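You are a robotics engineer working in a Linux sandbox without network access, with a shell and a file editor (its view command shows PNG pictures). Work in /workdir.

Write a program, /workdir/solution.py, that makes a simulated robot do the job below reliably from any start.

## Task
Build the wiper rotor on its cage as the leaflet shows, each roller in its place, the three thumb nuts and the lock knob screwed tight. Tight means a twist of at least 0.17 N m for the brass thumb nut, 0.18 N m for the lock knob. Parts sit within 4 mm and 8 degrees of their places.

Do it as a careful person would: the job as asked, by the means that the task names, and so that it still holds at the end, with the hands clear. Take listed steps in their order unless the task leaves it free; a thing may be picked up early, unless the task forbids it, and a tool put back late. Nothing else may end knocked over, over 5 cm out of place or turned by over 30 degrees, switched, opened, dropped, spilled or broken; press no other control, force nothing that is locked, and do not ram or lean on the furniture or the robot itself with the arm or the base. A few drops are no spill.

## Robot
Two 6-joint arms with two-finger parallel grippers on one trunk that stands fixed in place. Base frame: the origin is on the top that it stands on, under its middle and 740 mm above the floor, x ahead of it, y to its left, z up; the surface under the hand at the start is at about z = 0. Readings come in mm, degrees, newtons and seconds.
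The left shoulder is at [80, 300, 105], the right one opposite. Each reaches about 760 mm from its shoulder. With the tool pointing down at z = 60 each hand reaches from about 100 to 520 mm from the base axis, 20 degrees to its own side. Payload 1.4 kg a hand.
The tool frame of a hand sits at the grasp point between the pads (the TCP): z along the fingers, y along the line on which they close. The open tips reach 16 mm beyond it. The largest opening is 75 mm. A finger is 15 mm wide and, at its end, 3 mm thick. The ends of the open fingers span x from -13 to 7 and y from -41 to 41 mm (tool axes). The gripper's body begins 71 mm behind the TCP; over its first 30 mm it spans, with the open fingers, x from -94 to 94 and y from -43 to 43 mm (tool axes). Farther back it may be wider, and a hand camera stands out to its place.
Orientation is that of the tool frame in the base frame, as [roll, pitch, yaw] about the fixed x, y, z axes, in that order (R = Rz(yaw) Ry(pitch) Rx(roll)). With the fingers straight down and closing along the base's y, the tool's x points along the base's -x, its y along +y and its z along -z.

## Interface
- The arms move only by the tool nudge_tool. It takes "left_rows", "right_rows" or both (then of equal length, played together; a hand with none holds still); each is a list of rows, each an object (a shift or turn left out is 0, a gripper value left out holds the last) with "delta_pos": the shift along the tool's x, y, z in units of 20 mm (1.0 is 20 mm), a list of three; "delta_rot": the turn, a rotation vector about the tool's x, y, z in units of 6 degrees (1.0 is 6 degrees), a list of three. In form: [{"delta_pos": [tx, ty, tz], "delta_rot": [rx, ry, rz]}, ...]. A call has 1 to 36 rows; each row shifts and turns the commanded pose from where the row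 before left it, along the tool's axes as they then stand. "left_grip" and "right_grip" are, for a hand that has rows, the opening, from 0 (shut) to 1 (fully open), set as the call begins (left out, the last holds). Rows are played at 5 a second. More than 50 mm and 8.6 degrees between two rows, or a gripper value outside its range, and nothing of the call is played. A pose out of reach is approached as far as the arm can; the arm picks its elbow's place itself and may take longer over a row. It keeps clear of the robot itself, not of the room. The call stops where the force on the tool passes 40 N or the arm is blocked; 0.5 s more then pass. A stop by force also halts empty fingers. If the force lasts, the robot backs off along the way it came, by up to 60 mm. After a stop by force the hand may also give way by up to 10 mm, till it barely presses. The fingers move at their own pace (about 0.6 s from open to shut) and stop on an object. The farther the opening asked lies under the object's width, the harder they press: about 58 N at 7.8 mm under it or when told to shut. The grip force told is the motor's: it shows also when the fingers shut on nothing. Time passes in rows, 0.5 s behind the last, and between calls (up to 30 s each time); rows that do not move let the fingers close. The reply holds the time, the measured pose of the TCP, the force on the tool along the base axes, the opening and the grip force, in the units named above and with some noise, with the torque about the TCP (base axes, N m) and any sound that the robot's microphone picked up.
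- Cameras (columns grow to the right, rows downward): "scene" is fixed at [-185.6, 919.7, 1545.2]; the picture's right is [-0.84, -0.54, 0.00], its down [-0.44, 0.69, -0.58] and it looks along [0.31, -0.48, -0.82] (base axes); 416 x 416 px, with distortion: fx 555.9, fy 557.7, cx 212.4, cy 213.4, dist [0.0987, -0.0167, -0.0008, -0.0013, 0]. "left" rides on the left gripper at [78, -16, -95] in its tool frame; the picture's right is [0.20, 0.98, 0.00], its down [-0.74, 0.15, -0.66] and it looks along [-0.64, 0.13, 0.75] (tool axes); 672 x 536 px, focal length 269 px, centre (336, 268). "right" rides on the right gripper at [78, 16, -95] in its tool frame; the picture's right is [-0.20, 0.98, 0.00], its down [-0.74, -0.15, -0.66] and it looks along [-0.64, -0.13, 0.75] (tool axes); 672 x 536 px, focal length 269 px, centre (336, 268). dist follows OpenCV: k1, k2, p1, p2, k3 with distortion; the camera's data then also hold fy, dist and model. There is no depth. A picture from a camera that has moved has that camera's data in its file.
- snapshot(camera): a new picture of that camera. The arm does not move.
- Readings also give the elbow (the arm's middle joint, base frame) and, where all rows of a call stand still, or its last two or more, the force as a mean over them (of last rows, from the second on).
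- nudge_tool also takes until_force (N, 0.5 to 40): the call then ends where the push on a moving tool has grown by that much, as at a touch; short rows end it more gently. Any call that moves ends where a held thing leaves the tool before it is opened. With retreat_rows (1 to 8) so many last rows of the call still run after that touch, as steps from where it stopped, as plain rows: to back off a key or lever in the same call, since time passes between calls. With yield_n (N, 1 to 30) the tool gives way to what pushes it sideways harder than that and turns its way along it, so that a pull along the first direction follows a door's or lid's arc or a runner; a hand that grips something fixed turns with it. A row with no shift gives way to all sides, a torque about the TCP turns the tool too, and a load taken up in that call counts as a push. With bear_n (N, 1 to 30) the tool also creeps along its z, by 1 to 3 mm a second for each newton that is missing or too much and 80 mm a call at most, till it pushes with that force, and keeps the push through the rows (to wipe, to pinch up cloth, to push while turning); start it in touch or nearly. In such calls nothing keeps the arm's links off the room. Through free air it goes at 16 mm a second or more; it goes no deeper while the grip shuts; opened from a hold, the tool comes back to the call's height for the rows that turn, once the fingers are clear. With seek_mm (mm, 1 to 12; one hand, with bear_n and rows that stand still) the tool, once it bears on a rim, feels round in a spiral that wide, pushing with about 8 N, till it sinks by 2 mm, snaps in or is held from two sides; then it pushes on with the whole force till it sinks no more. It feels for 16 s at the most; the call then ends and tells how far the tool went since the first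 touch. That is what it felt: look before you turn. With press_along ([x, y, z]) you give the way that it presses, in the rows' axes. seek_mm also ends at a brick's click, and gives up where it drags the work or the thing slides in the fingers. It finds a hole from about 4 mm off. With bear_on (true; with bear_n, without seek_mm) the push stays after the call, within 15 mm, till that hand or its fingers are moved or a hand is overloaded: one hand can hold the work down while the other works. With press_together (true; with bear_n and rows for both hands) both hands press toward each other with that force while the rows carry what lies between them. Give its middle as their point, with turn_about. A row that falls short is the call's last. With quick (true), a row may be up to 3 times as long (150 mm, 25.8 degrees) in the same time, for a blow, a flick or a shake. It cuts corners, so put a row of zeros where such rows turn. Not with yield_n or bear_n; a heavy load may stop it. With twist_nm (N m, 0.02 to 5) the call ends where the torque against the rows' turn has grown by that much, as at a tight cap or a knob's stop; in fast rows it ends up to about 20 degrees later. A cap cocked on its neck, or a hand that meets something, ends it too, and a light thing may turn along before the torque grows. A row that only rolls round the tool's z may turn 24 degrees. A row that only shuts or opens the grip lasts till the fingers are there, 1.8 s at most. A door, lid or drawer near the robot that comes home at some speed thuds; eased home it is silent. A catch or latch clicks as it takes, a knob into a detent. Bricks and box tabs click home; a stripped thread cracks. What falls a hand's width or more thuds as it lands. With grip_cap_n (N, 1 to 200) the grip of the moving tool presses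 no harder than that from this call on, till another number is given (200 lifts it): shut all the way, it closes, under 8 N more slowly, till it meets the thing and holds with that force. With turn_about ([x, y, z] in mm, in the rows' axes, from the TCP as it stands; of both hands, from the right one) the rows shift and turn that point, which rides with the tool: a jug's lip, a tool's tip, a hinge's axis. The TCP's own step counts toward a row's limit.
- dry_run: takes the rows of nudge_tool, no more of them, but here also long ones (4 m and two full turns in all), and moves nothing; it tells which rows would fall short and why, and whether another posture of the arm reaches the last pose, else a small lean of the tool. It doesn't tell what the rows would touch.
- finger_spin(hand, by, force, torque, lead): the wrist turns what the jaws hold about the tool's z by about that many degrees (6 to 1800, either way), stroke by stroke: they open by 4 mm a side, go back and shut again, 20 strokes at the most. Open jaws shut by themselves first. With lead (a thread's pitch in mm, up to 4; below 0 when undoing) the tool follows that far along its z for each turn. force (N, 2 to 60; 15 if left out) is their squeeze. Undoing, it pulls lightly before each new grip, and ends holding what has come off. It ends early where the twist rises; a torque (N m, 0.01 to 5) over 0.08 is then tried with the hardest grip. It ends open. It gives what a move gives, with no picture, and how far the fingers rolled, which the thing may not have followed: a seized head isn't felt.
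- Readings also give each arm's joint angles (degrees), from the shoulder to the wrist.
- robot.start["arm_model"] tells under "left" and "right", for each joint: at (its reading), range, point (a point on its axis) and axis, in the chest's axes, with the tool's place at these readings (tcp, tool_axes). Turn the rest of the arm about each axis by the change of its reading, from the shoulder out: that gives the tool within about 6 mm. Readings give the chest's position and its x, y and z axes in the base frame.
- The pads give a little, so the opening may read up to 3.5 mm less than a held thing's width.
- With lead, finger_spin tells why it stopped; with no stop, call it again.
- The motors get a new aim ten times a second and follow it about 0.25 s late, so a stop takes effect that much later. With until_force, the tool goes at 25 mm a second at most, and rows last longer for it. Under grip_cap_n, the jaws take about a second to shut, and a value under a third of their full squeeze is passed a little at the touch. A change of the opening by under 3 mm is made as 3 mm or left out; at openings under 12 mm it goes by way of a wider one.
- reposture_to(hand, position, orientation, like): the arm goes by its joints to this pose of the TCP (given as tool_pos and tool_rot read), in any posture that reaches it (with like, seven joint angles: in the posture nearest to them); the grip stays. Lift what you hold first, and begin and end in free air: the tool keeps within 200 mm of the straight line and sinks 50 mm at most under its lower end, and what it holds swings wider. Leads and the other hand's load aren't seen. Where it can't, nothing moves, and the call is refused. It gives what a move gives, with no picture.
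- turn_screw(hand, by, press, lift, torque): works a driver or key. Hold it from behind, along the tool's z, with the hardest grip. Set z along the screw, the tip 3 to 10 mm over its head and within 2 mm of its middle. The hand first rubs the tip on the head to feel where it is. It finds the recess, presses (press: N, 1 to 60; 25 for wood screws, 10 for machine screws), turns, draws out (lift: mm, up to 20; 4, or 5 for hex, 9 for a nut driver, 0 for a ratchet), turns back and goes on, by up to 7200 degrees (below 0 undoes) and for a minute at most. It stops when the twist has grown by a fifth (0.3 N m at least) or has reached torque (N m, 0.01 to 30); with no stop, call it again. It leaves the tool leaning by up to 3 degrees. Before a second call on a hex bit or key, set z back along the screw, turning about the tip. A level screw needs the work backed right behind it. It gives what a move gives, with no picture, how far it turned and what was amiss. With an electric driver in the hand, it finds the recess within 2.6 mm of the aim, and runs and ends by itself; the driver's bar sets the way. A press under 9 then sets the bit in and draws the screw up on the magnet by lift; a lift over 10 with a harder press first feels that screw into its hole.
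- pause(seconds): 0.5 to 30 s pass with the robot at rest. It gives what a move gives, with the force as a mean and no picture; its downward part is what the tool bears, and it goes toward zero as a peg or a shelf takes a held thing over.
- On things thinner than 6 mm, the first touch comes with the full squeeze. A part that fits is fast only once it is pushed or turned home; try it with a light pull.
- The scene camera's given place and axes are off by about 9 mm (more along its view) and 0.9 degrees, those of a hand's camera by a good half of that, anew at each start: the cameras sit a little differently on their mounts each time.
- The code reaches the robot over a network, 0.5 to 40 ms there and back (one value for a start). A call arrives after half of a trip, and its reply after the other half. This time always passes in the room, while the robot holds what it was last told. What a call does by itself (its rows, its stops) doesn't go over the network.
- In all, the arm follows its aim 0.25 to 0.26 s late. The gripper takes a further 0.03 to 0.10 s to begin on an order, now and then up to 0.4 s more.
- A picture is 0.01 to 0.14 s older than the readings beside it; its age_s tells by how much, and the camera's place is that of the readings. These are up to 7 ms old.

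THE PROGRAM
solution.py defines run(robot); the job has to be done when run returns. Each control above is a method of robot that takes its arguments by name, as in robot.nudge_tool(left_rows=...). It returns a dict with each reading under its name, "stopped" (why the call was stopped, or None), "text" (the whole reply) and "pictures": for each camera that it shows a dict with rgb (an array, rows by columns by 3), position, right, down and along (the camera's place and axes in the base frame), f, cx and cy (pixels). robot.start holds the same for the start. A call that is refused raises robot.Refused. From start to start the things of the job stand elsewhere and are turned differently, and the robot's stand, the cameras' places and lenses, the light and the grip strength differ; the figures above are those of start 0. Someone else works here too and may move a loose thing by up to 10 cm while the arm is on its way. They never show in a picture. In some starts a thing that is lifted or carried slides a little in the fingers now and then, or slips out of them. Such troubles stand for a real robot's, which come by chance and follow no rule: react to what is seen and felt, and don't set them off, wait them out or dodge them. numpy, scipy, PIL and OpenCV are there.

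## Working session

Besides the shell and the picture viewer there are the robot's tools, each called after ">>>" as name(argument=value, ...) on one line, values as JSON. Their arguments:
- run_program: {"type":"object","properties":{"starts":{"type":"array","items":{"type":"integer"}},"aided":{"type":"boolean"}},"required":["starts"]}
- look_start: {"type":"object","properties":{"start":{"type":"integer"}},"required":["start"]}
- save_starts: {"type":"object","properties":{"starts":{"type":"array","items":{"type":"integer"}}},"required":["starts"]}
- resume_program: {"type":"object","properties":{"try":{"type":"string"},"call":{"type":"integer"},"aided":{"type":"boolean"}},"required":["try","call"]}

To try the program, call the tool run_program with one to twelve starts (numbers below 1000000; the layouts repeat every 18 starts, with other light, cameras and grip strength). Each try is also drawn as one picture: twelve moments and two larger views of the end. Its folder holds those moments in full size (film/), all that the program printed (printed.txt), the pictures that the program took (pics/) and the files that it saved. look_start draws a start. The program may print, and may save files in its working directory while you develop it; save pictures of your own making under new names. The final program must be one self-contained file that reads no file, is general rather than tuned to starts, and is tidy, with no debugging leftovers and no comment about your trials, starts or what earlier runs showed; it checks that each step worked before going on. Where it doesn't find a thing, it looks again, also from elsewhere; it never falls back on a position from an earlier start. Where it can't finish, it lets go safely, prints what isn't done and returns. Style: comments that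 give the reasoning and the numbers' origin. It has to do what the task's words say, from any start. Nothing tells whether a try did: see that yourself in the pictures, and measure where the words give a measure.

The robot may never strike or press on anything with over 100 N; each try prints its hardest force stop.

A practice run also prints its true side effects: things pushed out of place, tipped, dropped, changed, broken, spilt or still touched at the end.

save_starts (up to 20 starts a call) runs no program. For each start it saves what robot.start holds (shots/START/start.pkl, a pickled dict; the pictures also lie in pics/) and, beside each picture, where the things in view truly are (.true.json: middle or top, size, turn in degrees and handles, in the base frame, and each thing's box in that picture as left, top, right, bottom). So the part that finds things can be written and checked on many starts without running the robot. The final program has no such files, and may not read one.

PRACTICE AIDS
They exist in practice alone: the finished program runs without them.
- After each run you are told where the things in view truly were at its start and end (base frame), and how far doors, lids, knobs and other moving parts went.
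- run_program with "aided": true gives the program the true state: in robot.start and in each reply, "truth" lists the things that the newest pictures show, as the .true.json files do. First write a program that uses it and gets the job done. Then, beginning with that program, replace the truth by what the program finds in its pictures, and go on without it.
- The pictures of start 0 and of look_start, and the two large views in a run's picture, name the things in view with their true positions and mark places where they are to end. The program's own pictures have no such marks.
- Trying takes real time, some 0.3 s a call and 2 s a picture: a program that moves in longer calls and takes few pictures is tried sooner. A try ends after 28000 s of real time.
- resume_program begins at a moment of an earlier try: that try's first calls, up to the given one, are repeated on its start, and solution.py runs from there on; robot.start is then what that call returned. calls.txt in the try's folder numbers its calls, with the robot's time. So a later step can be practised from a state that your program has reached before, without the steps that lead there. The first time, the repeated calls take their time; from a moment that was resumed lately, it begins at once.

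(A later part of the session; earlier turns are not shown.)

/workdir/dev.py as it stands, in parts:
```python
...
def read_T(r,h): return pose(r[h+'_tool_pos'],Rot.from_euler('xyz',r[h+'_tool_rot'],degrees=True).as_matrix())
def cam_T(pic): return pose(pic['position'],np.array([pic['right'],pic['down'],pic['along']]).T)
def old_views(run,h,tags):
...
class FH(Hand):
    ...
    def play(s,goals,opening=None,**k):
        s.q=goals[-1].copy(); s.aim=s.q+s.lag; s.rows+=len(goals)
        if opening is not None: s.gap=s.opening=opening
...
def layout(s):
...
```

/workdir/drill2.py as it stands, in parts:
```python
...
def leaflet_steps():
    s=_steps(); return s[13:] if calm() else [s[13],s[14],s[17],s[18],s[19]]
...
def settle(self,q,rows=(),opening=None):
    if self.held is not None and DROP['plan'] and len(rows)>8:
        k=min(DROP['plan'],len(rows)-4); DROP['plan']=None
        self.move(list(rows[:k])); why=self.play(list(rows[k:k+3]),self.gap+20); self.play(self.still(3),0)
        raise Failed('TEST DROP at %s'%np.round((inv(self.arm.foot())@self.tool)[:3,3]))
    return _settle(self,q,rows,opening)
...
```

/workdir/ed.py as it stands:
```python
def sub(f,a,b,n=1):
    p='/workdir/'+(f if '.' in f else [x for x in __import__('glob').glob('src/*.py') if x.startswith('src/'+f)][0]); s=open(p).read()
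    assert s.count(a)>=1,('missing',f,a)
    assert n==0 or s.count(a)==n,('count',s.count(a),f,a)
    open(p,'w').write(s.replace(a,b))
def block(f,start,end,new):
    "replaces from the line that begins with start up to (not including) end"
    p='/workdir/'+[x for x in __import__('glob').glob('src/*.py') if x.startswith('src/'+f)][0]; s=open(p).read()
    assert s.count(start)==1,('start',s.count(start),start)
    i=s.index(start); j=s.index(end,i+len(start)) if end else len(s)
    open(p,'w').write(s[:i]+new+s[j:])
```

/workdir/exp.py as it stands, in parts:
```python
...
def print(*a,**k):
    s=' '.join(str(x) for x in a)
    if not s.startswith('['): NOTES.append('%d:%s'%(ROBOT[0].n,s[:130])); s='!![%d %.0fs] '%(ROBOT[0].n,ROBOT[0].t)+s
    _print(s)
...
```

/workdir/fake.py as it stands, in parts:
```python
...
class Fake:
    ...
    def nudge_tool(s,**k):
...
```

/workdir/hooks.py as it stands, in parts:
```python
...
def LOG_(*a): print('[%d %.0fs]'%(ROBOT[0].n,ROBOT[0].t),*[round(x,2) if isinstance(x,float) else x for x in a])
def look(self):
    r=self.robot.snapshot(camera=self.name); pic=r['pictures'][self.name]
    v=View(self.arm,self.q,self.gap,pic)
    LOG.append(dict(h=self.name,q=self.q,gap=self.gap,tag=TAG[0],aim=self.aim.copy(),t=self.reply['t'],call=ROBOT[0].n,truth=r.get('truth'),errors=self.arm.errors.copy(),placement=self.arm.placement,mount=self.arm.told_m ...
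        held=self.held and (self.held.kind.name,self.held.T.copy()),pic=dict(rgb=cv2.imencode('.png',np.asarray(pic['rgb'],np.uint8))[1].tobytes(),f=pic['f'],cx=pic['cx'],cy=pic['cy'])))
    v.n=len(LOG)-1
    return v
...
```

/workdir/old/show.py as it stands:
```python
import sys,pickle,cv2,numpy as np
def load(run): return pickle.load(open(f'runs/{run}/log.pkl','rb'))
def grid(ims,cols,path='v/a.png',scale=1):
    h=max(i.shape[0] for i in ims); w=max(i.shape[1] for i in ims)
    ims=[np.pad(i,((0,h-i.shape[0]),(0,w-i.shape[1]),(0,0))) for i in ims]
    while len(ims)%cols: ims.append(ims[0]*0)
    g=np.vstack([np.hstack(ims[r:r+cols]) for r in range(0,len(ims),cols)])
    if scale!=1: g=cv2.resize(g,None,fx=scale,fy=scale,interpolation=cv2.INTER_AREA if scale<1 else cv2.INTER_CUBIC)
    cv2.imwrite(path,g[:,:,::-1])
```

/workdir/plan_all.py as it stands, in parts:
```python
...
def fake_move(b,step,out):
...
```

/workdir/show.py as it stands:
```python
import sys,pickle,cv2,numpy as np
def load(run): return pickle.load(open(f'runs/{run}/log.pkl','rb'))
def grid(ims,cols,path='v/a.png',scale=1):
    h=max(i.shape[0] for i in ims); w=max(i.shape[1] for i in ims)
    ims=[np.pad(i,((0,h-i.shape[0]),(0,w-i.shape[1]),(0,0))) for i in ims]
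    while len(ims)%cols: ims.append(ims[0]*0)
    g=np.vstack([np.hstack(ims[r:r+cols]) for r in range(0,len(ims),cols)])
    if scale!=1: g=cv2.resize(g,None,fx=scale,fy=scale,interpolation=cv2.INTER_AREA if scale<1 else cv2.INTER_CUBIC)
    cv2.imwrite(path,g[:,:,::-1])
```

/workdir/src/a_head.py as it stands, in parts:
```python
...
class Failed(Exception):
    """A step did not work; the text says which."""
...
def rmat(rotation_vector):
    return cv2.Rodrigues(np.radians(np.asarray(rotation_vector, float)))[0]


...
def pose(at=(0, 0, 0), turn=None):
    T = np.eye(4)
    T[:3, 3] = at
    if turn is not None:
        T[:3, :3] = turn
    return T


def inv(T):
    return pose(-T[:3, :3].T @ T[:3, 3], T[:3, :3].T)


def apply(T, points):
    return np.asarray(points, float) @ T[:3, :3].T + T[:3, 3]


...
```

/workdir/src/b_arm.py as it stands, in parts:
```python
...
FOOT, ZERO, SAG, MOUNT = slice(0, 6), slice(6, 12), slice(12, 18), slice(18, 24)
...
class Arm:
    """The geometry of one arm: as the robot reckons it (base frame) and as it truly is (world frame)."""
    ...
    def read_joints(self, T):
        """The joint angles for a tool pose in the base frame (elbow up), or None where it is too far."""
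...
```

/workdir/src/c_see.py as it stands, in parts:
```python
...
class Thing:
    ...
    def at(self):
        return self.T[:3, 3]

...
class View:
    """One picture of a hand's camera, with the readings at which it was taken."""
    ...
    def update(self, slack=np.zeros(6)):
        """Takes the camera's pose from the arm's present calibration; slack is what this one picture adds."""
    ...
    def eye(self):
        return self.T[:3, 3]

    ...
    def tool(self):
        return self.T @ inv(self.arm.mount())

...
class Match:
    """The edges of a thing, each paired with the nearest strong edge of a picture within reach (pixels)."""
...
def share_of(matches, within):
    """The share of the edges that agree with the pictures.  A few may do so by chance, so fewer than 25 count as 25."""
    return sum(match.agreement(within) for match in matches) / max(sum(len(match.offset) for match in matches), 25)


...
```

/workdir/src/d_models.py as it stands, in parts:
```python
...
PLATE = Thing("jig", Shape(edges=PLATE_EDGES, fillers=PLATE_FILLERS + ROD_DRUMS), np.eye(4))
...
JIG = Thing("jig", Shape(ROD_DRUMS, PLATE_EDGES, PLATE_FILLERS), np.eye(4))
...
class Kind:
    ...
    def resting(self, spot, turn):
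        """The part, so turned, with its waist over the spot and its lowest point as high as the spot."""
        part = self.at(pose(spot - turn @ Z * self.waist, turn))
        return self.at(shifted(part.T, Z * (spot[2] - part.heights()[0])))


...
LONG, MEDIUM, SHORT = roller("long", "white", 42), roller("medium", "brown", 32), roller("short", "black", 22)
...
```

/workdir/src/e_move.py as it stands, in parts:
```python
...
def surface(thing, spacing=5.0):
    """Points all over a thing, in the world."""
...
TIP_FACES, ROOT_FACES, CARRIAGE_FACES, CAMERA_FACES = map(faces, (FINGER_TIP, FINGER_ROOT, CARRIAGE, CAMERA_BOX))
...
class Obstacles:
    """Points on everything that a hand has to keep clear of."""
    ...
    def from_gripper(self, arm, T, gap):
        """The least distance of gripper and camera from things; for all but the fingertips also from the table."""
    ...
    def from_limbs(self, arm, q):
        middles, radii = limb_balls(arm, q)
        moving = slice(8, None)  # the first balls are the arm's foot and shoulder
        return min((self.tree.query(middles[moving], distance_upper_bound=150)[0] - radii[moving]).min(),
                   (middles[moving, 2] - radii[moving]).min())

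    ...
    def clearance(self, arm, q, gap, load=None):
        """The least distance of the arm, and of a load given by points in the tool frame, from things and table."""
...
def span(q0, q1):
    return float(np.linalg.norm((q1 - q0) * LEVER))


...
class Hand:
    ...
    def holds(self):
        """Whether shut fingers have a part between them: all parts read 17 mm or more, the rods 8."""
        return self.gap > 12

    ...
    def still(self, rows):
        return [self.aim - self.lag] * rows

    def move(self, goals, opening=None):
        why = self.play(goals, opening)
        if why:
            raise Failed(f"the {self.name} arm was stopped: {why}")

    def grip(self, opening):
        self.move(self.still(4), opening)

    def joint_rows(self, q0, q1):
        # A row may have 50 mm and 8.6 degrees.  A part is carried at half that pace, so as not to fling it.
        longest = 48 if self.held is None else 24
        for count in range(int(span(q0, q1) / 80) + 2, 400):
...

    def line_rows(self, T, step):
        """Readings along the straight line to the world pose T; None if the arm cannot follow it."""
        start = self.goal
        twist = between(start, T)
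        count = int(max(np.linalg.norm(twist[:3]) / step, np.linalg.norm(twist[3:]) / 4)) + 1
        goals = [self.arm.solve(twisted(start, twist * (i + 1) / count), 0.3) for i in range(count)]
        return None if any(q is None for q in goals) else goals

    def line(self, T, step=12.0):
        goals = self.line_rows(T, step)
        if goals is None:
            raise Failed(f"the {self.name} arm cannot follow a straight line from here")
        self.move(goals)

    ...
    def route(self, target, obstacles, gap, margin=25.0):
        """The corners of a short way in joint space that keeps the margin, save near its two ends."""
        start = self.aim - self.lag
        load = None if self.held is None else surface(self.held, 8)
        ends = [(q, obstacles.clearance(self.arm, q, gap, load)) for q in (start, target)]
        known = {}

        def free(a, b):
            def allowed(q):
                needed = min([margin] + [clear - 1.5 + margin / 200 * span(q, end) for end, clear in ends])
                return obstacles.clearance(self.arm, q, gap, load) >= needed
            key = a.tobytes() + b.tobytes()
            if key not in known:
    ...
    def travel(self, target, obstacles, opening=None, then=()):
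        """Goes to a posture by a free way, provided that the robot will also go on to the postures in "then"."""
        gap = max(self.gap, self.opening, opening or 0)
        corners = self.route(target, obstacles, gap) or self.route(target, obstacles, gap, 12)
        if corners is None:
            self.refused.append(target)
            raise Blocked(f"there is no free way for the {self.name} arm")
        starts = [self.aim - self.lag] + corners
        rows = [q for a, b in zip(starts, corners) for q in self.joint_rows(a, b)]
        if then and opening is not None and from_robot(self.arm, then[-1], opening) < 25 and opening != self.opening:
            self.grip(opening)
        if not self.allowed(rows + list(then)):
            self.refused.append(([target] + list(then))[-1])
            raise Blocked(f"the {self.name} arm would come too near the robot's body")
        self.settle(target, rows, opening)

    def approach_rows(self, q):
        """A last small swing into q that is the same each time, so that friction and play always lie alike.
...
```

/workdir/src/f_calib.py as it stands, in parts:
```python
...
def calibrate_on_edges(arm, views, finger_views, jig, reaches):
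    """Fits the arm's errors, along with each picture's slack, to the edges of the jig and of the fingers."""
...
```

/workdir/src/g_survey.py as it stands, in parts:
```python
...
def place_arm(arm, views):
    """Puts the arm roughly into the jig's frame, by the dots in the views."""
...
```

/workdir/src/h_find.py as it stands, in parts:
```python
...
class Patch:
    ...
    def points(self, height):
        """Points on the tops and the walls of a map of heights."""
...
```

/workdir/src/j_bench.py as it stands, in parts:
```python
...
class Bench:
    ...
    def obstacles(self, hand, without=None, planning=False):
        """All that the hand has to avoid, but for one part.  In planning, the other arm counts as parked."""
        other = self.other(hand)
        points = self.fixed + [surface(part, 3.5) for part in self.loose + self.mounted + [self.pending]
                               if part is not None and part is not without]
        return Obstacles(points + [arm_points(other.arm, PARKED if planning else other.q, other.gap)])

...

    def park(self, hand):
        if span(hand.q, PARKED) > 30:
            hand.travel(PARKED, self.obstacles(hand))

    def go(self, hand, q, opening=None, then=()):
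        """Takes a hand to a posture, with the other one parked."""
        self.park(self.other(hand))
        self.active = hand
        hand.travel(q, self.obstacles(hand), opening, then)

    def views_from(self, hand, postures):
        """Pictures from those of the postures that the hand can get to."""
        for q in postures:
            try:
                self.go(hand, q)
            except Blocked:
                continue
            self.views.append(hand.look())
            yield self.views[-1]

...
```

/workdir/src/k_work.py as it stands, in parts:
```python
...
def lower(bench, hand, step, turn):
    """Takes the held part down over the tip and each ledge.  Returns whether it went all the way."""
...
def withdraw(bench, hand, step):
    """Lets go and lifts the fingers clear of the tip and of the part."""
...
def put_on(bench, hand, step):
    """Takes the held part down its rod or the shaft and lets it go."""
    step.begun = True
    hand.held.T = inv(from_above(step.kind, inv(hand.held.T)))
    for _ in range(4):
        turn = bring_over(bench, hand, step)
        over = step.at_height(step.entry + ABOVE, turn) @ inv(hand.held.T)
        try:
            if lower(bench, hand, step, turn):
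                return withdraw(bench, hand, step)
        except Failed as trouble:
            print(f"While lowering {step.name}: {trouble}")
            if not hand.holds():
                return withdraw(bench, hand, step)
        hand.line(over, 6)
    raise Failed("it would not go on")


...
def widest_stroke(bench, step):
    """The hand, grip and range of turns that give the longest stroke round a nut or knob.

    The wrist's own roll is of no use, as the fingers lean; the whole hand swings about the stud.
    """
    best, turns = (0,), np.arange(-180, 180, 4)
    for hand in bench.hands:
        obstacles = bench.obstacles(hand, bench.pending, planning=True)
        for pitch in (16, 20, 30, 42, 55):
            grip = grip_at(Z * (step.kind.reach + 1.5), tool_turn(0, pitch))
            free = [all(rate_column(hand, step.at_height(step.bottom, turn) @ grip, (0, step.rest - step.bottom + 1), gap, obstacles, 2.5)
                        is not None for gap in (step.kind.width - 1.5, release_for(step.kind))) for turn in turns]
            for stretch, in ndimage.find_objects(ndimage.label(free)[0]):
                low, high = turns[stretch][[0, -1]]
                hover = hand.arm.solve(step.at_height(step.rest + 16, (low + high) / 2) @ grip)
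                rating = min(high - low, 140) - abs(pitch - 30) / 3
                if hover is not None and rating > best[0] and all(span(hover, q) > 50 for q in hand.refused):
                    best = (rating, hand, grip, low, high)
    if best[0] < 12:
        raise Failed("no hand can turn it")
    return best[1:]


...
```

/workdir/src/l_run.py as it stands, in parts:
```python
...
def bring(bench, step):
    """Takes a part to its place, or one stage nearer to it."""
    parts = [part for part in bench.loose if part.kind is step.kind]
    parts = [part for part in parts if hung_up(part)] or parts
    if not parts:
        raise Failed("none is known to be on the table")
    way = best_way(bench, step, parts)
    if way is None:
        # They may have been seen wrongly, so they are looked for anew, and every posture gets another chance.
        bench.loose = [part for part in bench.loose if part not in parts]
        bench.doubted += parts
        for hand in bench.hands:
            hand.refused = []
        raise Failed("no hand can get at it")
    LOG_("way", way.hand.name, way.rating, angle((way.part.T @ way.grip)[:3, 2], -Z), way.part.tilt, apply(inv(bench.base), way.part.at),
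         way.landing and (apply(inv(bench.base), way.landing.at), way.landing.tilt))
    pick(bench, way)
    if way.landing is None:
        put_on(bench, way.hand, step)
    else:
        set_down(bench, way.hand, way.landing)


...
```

>>> resume_program(try="032_start79", call=250)

```text
start 79: the program ran to its end; ended at 620 s after 10 calls; force stops 0; side effects: none; picture: runs/035_start79/film.png
truly, at the start (base frame, mm): long roller middle [303.0, 151.0, 21.0], turned -180.0 degrees; short roller middle [244.0, -220.0, 11.0], turned 143.0 degrees; medium roller middle [197.0, 208.0, 16.0], turned 146.0 degrees; short roller middle [235.0, 110.0, 11.0], turned 42.0 degrees; long roller middle [160.0, -83.0, 21.0], turned 166.0 degrees; medium roller middle [164.0, -160.0, 16.0], turned -137.0 degrees; guide ring middle [355.0, -310.0, 16.0], turned -70.0 degrees; medium roller middle [354.0, 189.0, 16.0], turned 118.0 degrees; long roller middle [323.0, 4.0, 21.0], turned -1.0 degrees; short roller middle [153.0, 263.0, 11.0], turned -125.0 degrees; short roller middle [316.0, 61.0, 11.0], turned 149.0 degrees; long roller middle [391.0, 38.0, 21.0], turned -4.0 degrees; drive spider middle [182.0, -317.0, 37.0], turned 141.0 degrees; spreader disc middle [481.0, -406.0, 7.0], turned -123.0 degrees; hex coupling middle [203.0, -504.0, 10.0], turned 88.0 degrees; brass thumb nut middle [488.0, -102.0, 7.0], turned 154.0 degrees
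truly, at the end (base frame, mm): long roller middle [303.0, 151.0, 21.0], turned -180.0 degrees; medium roller middle [365.0, -120.0, 66.0], turned 101.0 degrees; short roller middle [305.0, -154.0, 29.0], turned 12.0 degrees; medium roller middle [305.0, -85.0, 106.0], turned -135.0 degrees; guide ring middle [324.0, -119.0, 86.0], turned -90.0 degrees; medium roller middle [354.0, 189.0, 16.0], turned 118.0 degrees; long roller middle [305.0, -85.0, 39.0], turned 6.0 degrees; short roller middle [365.0, -120.0, 101.0], turned 168.0 degrees; long roller middle [305.0, -155.0, 61.0], turned -19.0 degrees; drive spider middle [182.0, -317.0, 37.0], turned 141.0 degrees; spreader disc middle [481.0, -406.0, 7.0], turned -123.0 degrees; hex coupling middle [203.0, -504.0, 10.0], turned 88.0 degrees; brass thumb nut middle [488.0, -102.0, 7.0], turned 154.0 degrees; brass thumb nut middle [214.0, -460.0, 7.0], turned 21.0 degrees; lock knob middle [68.0, -452.0, 8.0], turned 72.0 degrees; rotor leaflet middle [590.0, 164.0, 133.0], turned -92.0 degrees
0 1 every row is in reach
0 -1 every row is in reach
1 1 every row is in reach
1 -1 every row is in reach
2 1 every row is in reach
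2 -1 every row is in reach
['t: 617.3', 'right_tool_pos: [364.0, -116.6, 163.9]', 'right_tool_rot: [179.8, 50.8, -150.4]', 'right_contact_force: [0.5, 0.3, -0.1]', 'right_mean force: [0.37, 0.17, 0.3]', 'right_ft_torque: [0.01, 0.03, 0.01]', 'right_finger_gap: 26.7', 'right_grip_force: 0.0', 'right_joint angles: [31.6, -16.6, 0.0, 122.2, 23.5, 91.4, 1.3]', 'right_elbow: [13.0, -328.9, 357.9]', "right hand out of reach, approached as far as the arm can: row 1 (row 1: the arm can't take that pose from this posture; short by 0.0 mm and 3.0 degrees)", "right joints allow a turn about the tool's z of: [120.0, -120.0]"]
['right_tool_pos: [356.7, -120.0, 166.1]', 'right_tool_rot: [179.9, 50.3, -150.3]', 'right_joint angles: [31.8, -18.1, 0.0, 122.4, 25.3, 91.5, 1.3]']
['right_tool_pos: [355.5, -119.5, 192.2]', 'right_tool_rot: [179.9, 50.4, -150.2]', 'right_joint angles: [32.0, -18.1, 0.0, 116.6, 31.1, 91.5, 1.4]']
['right_tool_pos: [355.7, -121.8, 220.8]', 'right_tool_rot: [179.8, 51.0, -150.4]', 'right_joint angles: [31.6, -17.9, 0.0, 110.2, 36.7, 91.4, 1.3]']
```

```bash
cd /workdir && cp old/final_032.py solution.py
```

```text
(no output)
```

```bash
cd /workdir && cat > solution.py <<'E'
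def run(robot):
    def show(tag,o): print(tag,[l.replace('right_','') for l in o['text'].split('\n') if not l.startswith(('left','chest','right_elbow','right_ft','right_grip','right joints','right_mean'))])
    show('still',robot.nudge_tool(right_rows=[{'delta_pos':[0,0,0]}]*4))
    up={'delta_pos':[-0.19,0,-0.16]}
    for k in range(6): show('up5',robot.nudge_tool(right_rows=[up]))
    show('open',robot.nudge_tool(right_rows=[{'delta_pos':[0,0,0]}]*4,right_grip=27/75))
    for k in range(2): show('up5',robot.nudge_tool(right_rows=[up]))
E
```

```text
(no output)
```

>>> resume_program(try="032_start79", call=250)

```text
start 79: the program ran to its end; ended at 624 s after 10 calls; force stops 0; side effects: none; picture: runs/036_start79/film.png
truly, at the start (base frame, mm): long roller middle [303.0, 151.0, 21.0], turned -180.0 degrees; short roller middle [244.0, -220.0, 11.0], turned 143.0 degrees; medium roller middle [197.0, 208.0, 16.0], turned 146.0 degrees; short roller middle [235.0, 110.0, 11.0], turned 42.0 degrees; long roller middle [160.0, -83.0, 21.0], turned 166.0 degrees; medium roller middle [164.0, -160.0, 16.0], turned -137.0 degrees; guide ring middle [355.0, -310.0, 16.0], turned -70.0 degrees; medium roller middle [354.0, 189.0, 16.0], turned 118.0 degrees; long roller middle [323.0, 4.0, 21.0], turned -1.0 degrees; short roller middle [153.0, 263.0, 11.0], turned -125.0 degrees; short roller middle [316.0, 61.0, 11.0], turned 149.0 degrees; long roller middle [391.0, 38.0, 21.0], turned -4.0 degrees; drive spider middle [182.0, -317.0, 37.0], turned 141.0 degrees; spreader disc middle [481.0, -406.0, 7.0], turned -123.0 degrees; hex coupling middle [203.0, -504.0, 10.0], turned 88.0 degrees; brass thumb nut middle [488.0,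 -102.0, 7.0], turned 154.0 degrees
truly, at the end (base frame, mm): long roller middle [303.0, 151.0, 21.0], turned -180.0 degrees; medium roller middle [365.0, -120.0, 66.0], turned 101.0 degrees; short roller middle [305.0, -154.0, 29.0], turned 12.0 degrees; long roller middle [160.0, -83.0, 21.0], turned 166.0 degrees; medium roller middle [305.0, -85.0, 106.0], turned -135.0 degrees; guide ring middle [324.0, -119.0, 86.0], turned -90.0 degrees; medium roller middle [354.0, 189.0, 16.0], turned 118.0 degrees; long roller middle [305.0, -85.0, 39.0], turned 6.0 degrees; short roller middle [365.0, -120.0, 101.0], turned 166.0 degrees; medium roller middle [364.0, -120.0, 34.0], turned 146.0 degrees; long roller middle [305.0, -155.0, 61.0], turned -19.0 degrees; drive spider middle [182.0, -317.0, 37.0], turned 141.0 degrees; spreader disc middle [481.0, -406.0, 7.0], turned -123.0 degrees; hex coupling middle [203.0, -504.0, 10.0], turned 88.0 degrees; brass thumb nut middle [488.0, -102.0, 7.0], turned 154.0 degrees; brass thumb nut middle [214.0, -460.0, 7.0], turned 21.0 degrees
still ['t: 617.2', 'tool_pos: [363.9, -116.5, 162.7]', 'tool_rot: [179.8, 50.7, -150.4]', 'contact_force: [0.1, -0.3, 3.4]', 'finger_gap: 18.9', 'joint angles: [31.6, -16.6, 0.0, 122.3, 23.6, 91.3, 1.3]']
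up5 ['t: 618.0', 'tool_pos: [363.7, -116.2, 162.9]', 'tool_rot: [179.8, 50.6, -150.3]', 'contact_force: [0.7, -0.7, 2.1]', 'finger_gap: 18.9', 'joint angles: [31.7, -16.5, 0.0, 122.3, 23.6, 91.3, 1.3]']
up5 ['t: 618.7', 'tool_pos: [363.2, -115.6, 163.2]', 'tool_rot: [179.8, 50.4, -150.2]', 'contact_force: [0.3, 0.4, 0.3]', 'finger_gap: 18.9', 'joint angles: [31.8, -16.4, 0.0, 122.0, 24.0, 91.4, 1.3]']
up5 ['t: 619.4', 'tool_pos: [363.5, -115.6, 164.0]', 'tool_rot: [179.9, 49.7, -150.2]', 'contact_force: [3.1, 1.1, 0.9]', 'finger_gap: 18.9', 'joint angles: [31.8, -15.8, 0.0, 121.0, 25.2, 91.4, 1.3]']
up5 ['t: 620.1', 'tool_pos: [362.9, -115.8, 168.1]', 'tool_rot: [179.9, 49.4, -150.2]', 'contact_force: [2.0, 1.1, -1.1]', 'finger_gap: 18.9', 'joint angles: [31.8, -15.7, 0.0, 119.7, 26.6, 91.4, 1.3]']
up5 ['t: 620.8', 'tool_pos: [362.9, -115.6, 172.0]', 'tool_rot: [179.9, 49.2, -150.2]', 'contact_force: [2.2, -0.5, 0.2]', 'finger_gap: 18.9', 'joint angles: [31.8, -15.6, 0.0, 118.7, 27.7, 91.4, 1.3]']
up5 ['t: 621.6', 'tool_pos: [362.7, -116.1, 177.7]', 'tool_rot: [180.0, 49.0, -150.1]', 'contact_force: [-0.5, -0.4, -1.7]', 'finger_gap: 18.9', 'joint angles: [31.8, -15.5, 0.0, 117.2, 29.2, 91.4, 1.3]']
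open ['t: 622.9', 'tool_pos: [360.2, -117.9, 175.3]', 'tool_rot: [180.0, 48.1, -150.1]', 'contact_force: [-0.6, -1.1, -0.2]', 'finger_gap: 26.7', 'joint angles: [31.7, -15.5, 0.0, 117.1, 30.2, 91.4, 1.2]']
up5 ['t: 623.6', 'tool_pos: [357.5, -118.6, 177.8]', 'tool_rot: [-180.0, 47.4, -150.0]', 'contact_force: [-0.5, -0.7, -1.9]', 'finger_gap: 26.7', 'joint angles: [31.9, -15.5, 0.0, 116.2, 31.9, 91.4, 1.3]']
up5 ['t: 624.3', 'tool_pos: [358.2, -118.9, 183.4]', 'tool_rot: [180.0, 47.6, -150.1]', 'contact_force: [-0.7, -0.3, -0.7]', 'finger_gap: 26.7', 'joint angles: [31.8, -15.4, 0.0, 115.0, 32.9, 91.4, 1.3]']
```

```bash
cd /workdir && cp old/final_032.py solution.py
```

```text
(no output)
```

```bash
cd /workdir && python3 - <<'E'
from ed import *
sub('k','''        try:
            if lower(bench, hand, step, turn):
                return withdraw(bench, hand, step)
        except Failed as trouble:
            print(f"While lowering {step.name}: {trouble}")
            if not hand.holds():
                return withdraw(bench, hand, step)
        hand.line(over, 6)
''','''        try:
            down = lower(bench, hand, step, turn)
        except Failed as trouble:
            print(f"While lowering {step.name}: {trouble}")
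            down = not hand.holds()
        if down:
            return withdraw(bench, hand, step)
        hand.line(over, 6)
''')
sub('e','''    def grip(self, opening):
        self.move(self.still(4), opening)
''','''    def grip(self, opening):
        # An arm that a stuck part has bent off its command is told to be "short" of it, but its fingers do open.
        why = self.play(self.still(4), opening)
        if why and abs(self.gap - opening) > 4:
            raise Failed(f"the {self.name} fingers were stopped: {why}")
''')
sub('e','''    def line_rows(self, T, step):''','''    def slowed(self, goals, obstacles, gap):
        """The goals, with more between them where things are near, as a fast arm strays from its way by a share of its step."""
        way = [self.aim - self.lag] + goals
        clear = np.array([obstacles.clearance(self.arm, q, gap, self.load()) for q in way])
        # A step is at most twice the room that is left beyond the 5 mm that the models may be off by.
        steps = np.maximum(2 * (np.minimum(clear[:-1], clear[1:]) - 5), 8)
        return [q for a, b, step in zip(way, goals, steps) for q in np.linspace(a, b, 2 + int(span(a, b) / step))[1:]]

    def line_rows(self, T, step):''')
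sub('e','''        start = self.aim - self.lag
        load = None if self.held is None else surface(self.held, 8)
''','''        start, load = self.aim - self.lag, self.load()
''')
sub('e','''    def look(self):''','''    def load(self):
        """Points on the held part, in the tool frame, or None."""
        return None if self.held is None else surface(self.held, 8)

    def look(self):''')
sub('e','''        self.settle(target, rows, opening)

    def approach_rows''','''        try:
            self.settle(target, self.slowed(rows, obstacles, gap), opening)
        except Failed:
            # An empty hand that is stopped has met something, and would meet it again on the same way.
            self.refused += [target] * (self.held is None)
            raise

    def approach_rows''')
sub('e','''        way = [self.aim - self.lag] + goals
        clear = np.array([obstacles.clearance(self.arm, q, gap, self.load()) for q in way])''','''        way, load = [self.aim - self.lag] + goals, self.load()
        clear = np.array([obstacles.clearance(self.arm, q, gap, load) for q in way])''')
sub('j','''                self.go(hand, q)
            except Blocked:''','''                self.go(hand, q)
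            except Failed:''')
sub('j','''    def park(self, hand):''','''    def start_afresh(self):
        """Gives every posture another chance."""
        for hand in self.hands:
            hand.refused = []

    def park(self, hand):''')
sub('l','''        # They may have been seen wrongly, so they are looked for anew, and every posture gets another chance.
        bench.loose = [part for part in bench.loose if part not in parts]
        bench.doubted += parts
        for hand in bench.hands:
            hand.refused = []
''','''        # They may have been seen wrongly, so they are looked for anew.
        bench.loose = [part for part in bench.loose if part not in parts]
        bench.doubted += parts
        bench.start_afresh()
''')
sub('l','''            for hand in bench.hands:
                hand.refused = []
''','''            bench.start_afresh()
''')
sub('k','''    if best[0] < 12:
''','''    if best[0] < 12:
        bench.start_afresh()
''')
E
cat plan_all.py; python3 final.py
```

```text
exec(open('dev.py').read())
def fake_move(b,step,out):
    "plans and routes one part to its place"
    for k in range(12):
        parts=[p for p in b.loose if p.kind is step.kind]
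        w=best_way(b,step,parts); h=w.hand; T=w.part.T@w.grip
        try: b.go(h,h.posture(shifted(T,Z*hover_for(w.part))),opening_for(w.part,w.grip),then=[h.posture(T)])
        except Blocked as e: out.append('B'+str(e)[:8]); continue
        b.loose.remove(w.part); g=from_above(step.kind,w.grip); h.held=step.kind.at(inv(g)); h.gap=h.opening=width_of(w.part,w.grip)-1.5
        if w.landing:
            out.append(f'[relay {step.kind.name} {h.name[0]}{w.rating:.0f} p{angle(T[:3,2],-Z):.0f} {apply(inv(b.base),w.part.at)[:2].round()}t{w.part.tilt:.0f}->{apply(inv(b.base),w.landing.at)[:2].round()}t{w.landing.tilt:.0f}]')
            T=w.landing.T@w.grip; b.go(h,h.posture(shifted(T,Z*hover_for(w.landing))),then=[h.posture(T)]); h.held=None
            t=min(step.kind.tilts,key=lambda t:abs(t-w.landing.tilt)+100*(t>0 and w.landing.tilt<step.kind.catch+1)); ax=w.landing.T[:3,2]; ax=-ax if step.kind.either_way and ax[2]<0 else ax
            R=w.landing.T[:3,:3] if w.landing.tilt<.1 or w.landing.tilt>179.9 else rmat(unit(np.cross(Z,ax))*(t-w.landing.tilt))@w.landing.T[:3,:3]
            p=step.kind.resting(w.landing.middle*[1,1,0],R)
            if p.upright: p=step.kind.resting(p.middle*[1,1,0],rmat(Z*heading(R[:,0])))
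            b.loose.append(p); continue
        out.append(f'{h.name[0]}{w.rating:.0f}')
        for i in range(4):
            o=place_option(h,g,step,b.obstacles(h,planning=True))
            if o is None: raise Failed('no place option')
            try: b.go(h,h.posture(step.at_height(step.entry+ABOVE,o[1])@g),then=[h.posture(step.at_height(step.entry,o[1])@g)]); h.held=None; return
            except Blocked as e: out.append('P'+str(e)[:8])
        raise Failed('blocked')
    raise Failed('rounds')
if __name__=='__main__' and sys.argv[0].endswith('plan_all.py'):
  for s in map(int,sys.argv[1:]):
    b=layout(s); out=[]; t=time.time()
    for step in leaflet_steps():
        for h in b.hands: h.refused=[]
        try: fake_move(b,step,out)
        except (Failed,IndexError) as e: out.append(f'<<{step.name}: {e}>>'); b.hands[0].held=b.hands[1].held=None
        if step.threaded:
            try: h,g,lo,hi=widest_stroke(b,step); out.append(f'({h.name[0]}{angle(g[:3,2],-Z):.0f}:{hi-lo})'); b.go(h,h.posture(step.at_height(step.rest+16,(lo+hi)/2)@g),33)
            except Failed as e: out.append(f'<<{e}>>')
        b.mounted.append(step.kind.at(step.seat))
    print(s,*out,f'{time.time()-t:.0f}s',sum(h.rows for h in b.hands),flush=True)
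2497 lines; longest 145
```

```bash
cd /workdir && export OMP_NUM_THREADS=1; cat > t12.py <<'E'
exec(open('plan_all.py').read())
old=Hand.slowed; N=[]
def slowed(self,goals,o,gap):
    r=old(self,goals,o,gap); N.append((len(goals),len(r),min(o.clearance(self.arm,q,gap,self.load()) for q in goals))); return r
Hand.slowed=slowed
for s in map(int,sys.argv[1:]):
    b=layout(s); out=[]; N.clear()
    for step in leaflet_steps():
        b.start_afresh(); fake_move(b,step,out); b.mounted.append(step.kind.at(step.seat))
    n=np.array(N); print(s,n[:,:2].sum(0),np.sort(n[:,2])[:8].round(1),n[:,1].max(),flush=True)
E
(python3 t12.py 5 7 > v/o1.txt 2>&1 &) ; python3 t12.py 3 12; sleep 5; cat v/o1.txt
```

```text
3 [824. 916.] [ 8.9  8.9  9.   9.1  9.1  9.1  9.3 12.1] 48.0
12 [1094. 1201.] [4.9 4.9 5.  6.2 9.1 9.1 9.1 9.1] 72.0
5 [845. 942.] [6.5 7.3 8.9 8.9 9.1 9.3 9.3 9.3] 54.0
7 [ 942. 1019.] [4.7 6.4 9.  9.1 9.1 9.1 9.1 9.3] 59.0
```

```bash
cd /workdir && export OMP_NUM_THREADS=1; cat > t13.py <<'E'
from dev import *
import json
def pic(run,name):
    j=json.load(open(f'runs/{run}/pics/{name}.json')); j['rgb']=cv2.imread(f'runs/{run}/pics/{name}.png')[...,::-1]; return j
def camT(j):
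    R=np.array([j['right'],j['down'],j['along']]).T; u,_,vt=np.linalg.svd(R); return pose(j['position'],u@vt)
stop=pose([332.2,224.1,73.3],rmat(Z*92)@rmat(Y*28)@rmat(X*-177.1))
js=pic('034_start77','528_left'); A=Arm(1,inv(stop)@camT(js))
def view(j,gap): return View(A,A.read_joints(camT(j)@inv(A.told_mount)),gap,j)
names=sorted(f[:-4] for f in os.listdir('runs/032_start77/pics') if f.endswith('left.png'))[1:17]
V=[view(pic('032_start77',n),0 if i<8 else 75) for i,n in enumerate(names)]
print([np.round(v.q).astype(int).tolist()[:2] for v in V])
close=[v for v in V if abs(v.q[1]+3)>1.5 or abs(v.q[5]-90)>2]
for v in V: v.gap=75 if v in close else 0; v.update()
place_arm(A,V); calibrate_on_edges(A,V,[],PLATE,(6,5,4,3)); calibrate_on_edges(A,V,close,JIG,(4,3,3,2,2))
print(share_of([Match(v,JIG,2) for v in close],1),A.errors[ZERO])
steps=leaflet_steps(); mounted=[s.kind.at(s.seat) for s in steps[:15]]
O=Obstacles([surface(JIG,2)]+[surface(p,2) for p in mounted])
q0=view(pic('032_start77','522_left'),29).q; q1=view(pic('032_start77','525_left'),35).q; qs=A.read_joints(stop)
print(q0,qs,q1)
def detail(q):
    T=A.tool(q); local=apply(inv(T),O.points); d=(local@CARRIAGE_FACES[:,:3].T+CARRIAGE_FACES[:,3]).max(1); i=d.argmin()
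    return np.round(T[:3,3]),round(O.from_gripper(A,T,35),1),round(O.from_limbs(A,q),1),'carriage',round(d[i],1),local[i].round(),O.points[i].round()
print('stop',*detail(qs))
h=FH('left',A,q0); h.gap=h.opening=35
c=h.route(q1,O,35); print(len(c))
rows=[q for a,b in zip([q0]+c,c) for q in h.joint_rows(a,b)]
for i,q in enumerate(rows,1): print(i,round(span(q,qs)),*detail(q))
E
python3 t13.py
```

```text
[[-125, -3], [-97, -3], [-69, -3], [-41, -3], [-13, -3], [15, -3], [43, -3], [44, -16], [16, -23], [-3, -21], [16, 5], [0, 17], [-14, -9], [31, 7], [62, -11], [52, -13]]
0.9012402022776295 [ 0.    0.31 -0.04 -3.97 -0.75  3.75]
[28.2  -4.18 70.01 83.47 97.8   7.33] [  7.45   2.82 113.33  62.09  61.91 -80.84] [  6.07   3.9  117.5   59.27  60.52 -86.84]
stop [-47.  96.  77.] 7.6 42.8 carriage 10.6 [-100.   21.  -57.] [-21.  38. 175.]
2
1 397 [-62.  44. 299.] 80.0 141.7 carriage 164.0 [-18. -26.  96.] [ -3.   0. 229.]
2 374 [-59.  48. 287.] 69.6 141.7 carriage 153.6 [-28. -26.  86.] [ -3.   0. 229.]
3 338 [-54.  55. 270.] 64.2 141.8 carriage 137.7 [-42. -24.  70.] [ -2.   2. 229.]
4 303 [-49.  61. 253.] 63.0 141.8 carriage 121.9 [-55. -21.  54.] [ -2.   2. 229.]
5 267 [-45.  68. 237.] 55.4 141.8 carriage 106.7 [-67. -18.  39.] [ -2.   2. 229.]
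6 232 [-41.  74. 220.] 41.2 105.0 carriage 92.2 [-78. -13.  24.] [ -2.   2. 229.]
7 198 [-38.  80. 203.] 35.8 94.9 carriage 78.7 [-89.  -7.  11.] [ -2.   2. 229.]
8 164 [-35.  85. 187.] 33.6 87.5 carriage 66.5 [-99.  -0.  -2.] [ -2.   2. 229.]
9 143 [-33.  88. 176.] 32.8 84.3 carriage 59.3 [-105.    7.   -9.] [ -1.   3. 229.]
10 135 [-32.  89. 172.] 32.6 83.5 carriage 56.7 [-107.    9.  -11.] [ -1.   3. 229.]
11 112 [-32.  91. 156.] 29.1 77.1 carriage 42.3 [-115.   13.  -26.] [ -1.   3. 229.]
12 51 [-36.  95. 112.] 17.4 54.8 carriage 29.9 [-124.   24.  -38.] [ -1.   5. 202.]
13 12 [-46.  99.  70.] 7.6 43.1 carriage 9.6 [-103.   23.  -58.] [-21.  38. 171.]
14 34 [-52. 100.  55.] 5.8 44.3 carriage 5.8 [-99.  32. -62.] [-19.  45. 158.]
```

```bash
cd /workdir && export OMP_NUM_THREADS=1; cat > t14.py <<'E'
exec(open('plan_all.py').read())
for at in ([151,-250],[130,-250],[125,-300],[130,280]):
    b=layout(7); steps=leaflet_steps(); i=12; 
    for st in steps[:i]:
        b.loose.remove([p for p in b.loose if p.kind is st.kind][0]); b.mounted.append(st.kind.at(st.seat))
    b.loose=[p for p in b.loose if p.kind is not SHORT]+[SHORT.resting(apply(b.base,at+[0]),np.eye(3))]
    out=[]; t=time.time()
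    try: fake_move(b,steps[i],out)
    except Exception as e: out.append(f'<<FAIL {e}>>')
    print(steps[i].name,at,*out,f'{time.time()-t:.0f}s',flush=True)
E
python3 t14.py
```

```text
the short roller in layer 4 of the yellow rod [151, -250] l-1 10s
the short roller in layer 4 of the yellow rod [130, -250] l-3 9s
the short roller in layer 4 of the yellow rod [125, -300] <<FAIL 'NoneType' object has no attribute 'hand'>> 18s
the short roller in layer 4 of the yellow rod [130, 280] [relay short roller l4 p30 [130. 280.]t0->[190.  40.]t0] r4 8s
```

```bash
cd /workdir && python3 final.py && cp -r src old/src_037 && cp solution.py old/final_037.py
```

```text
2497 lines; longest 145
```

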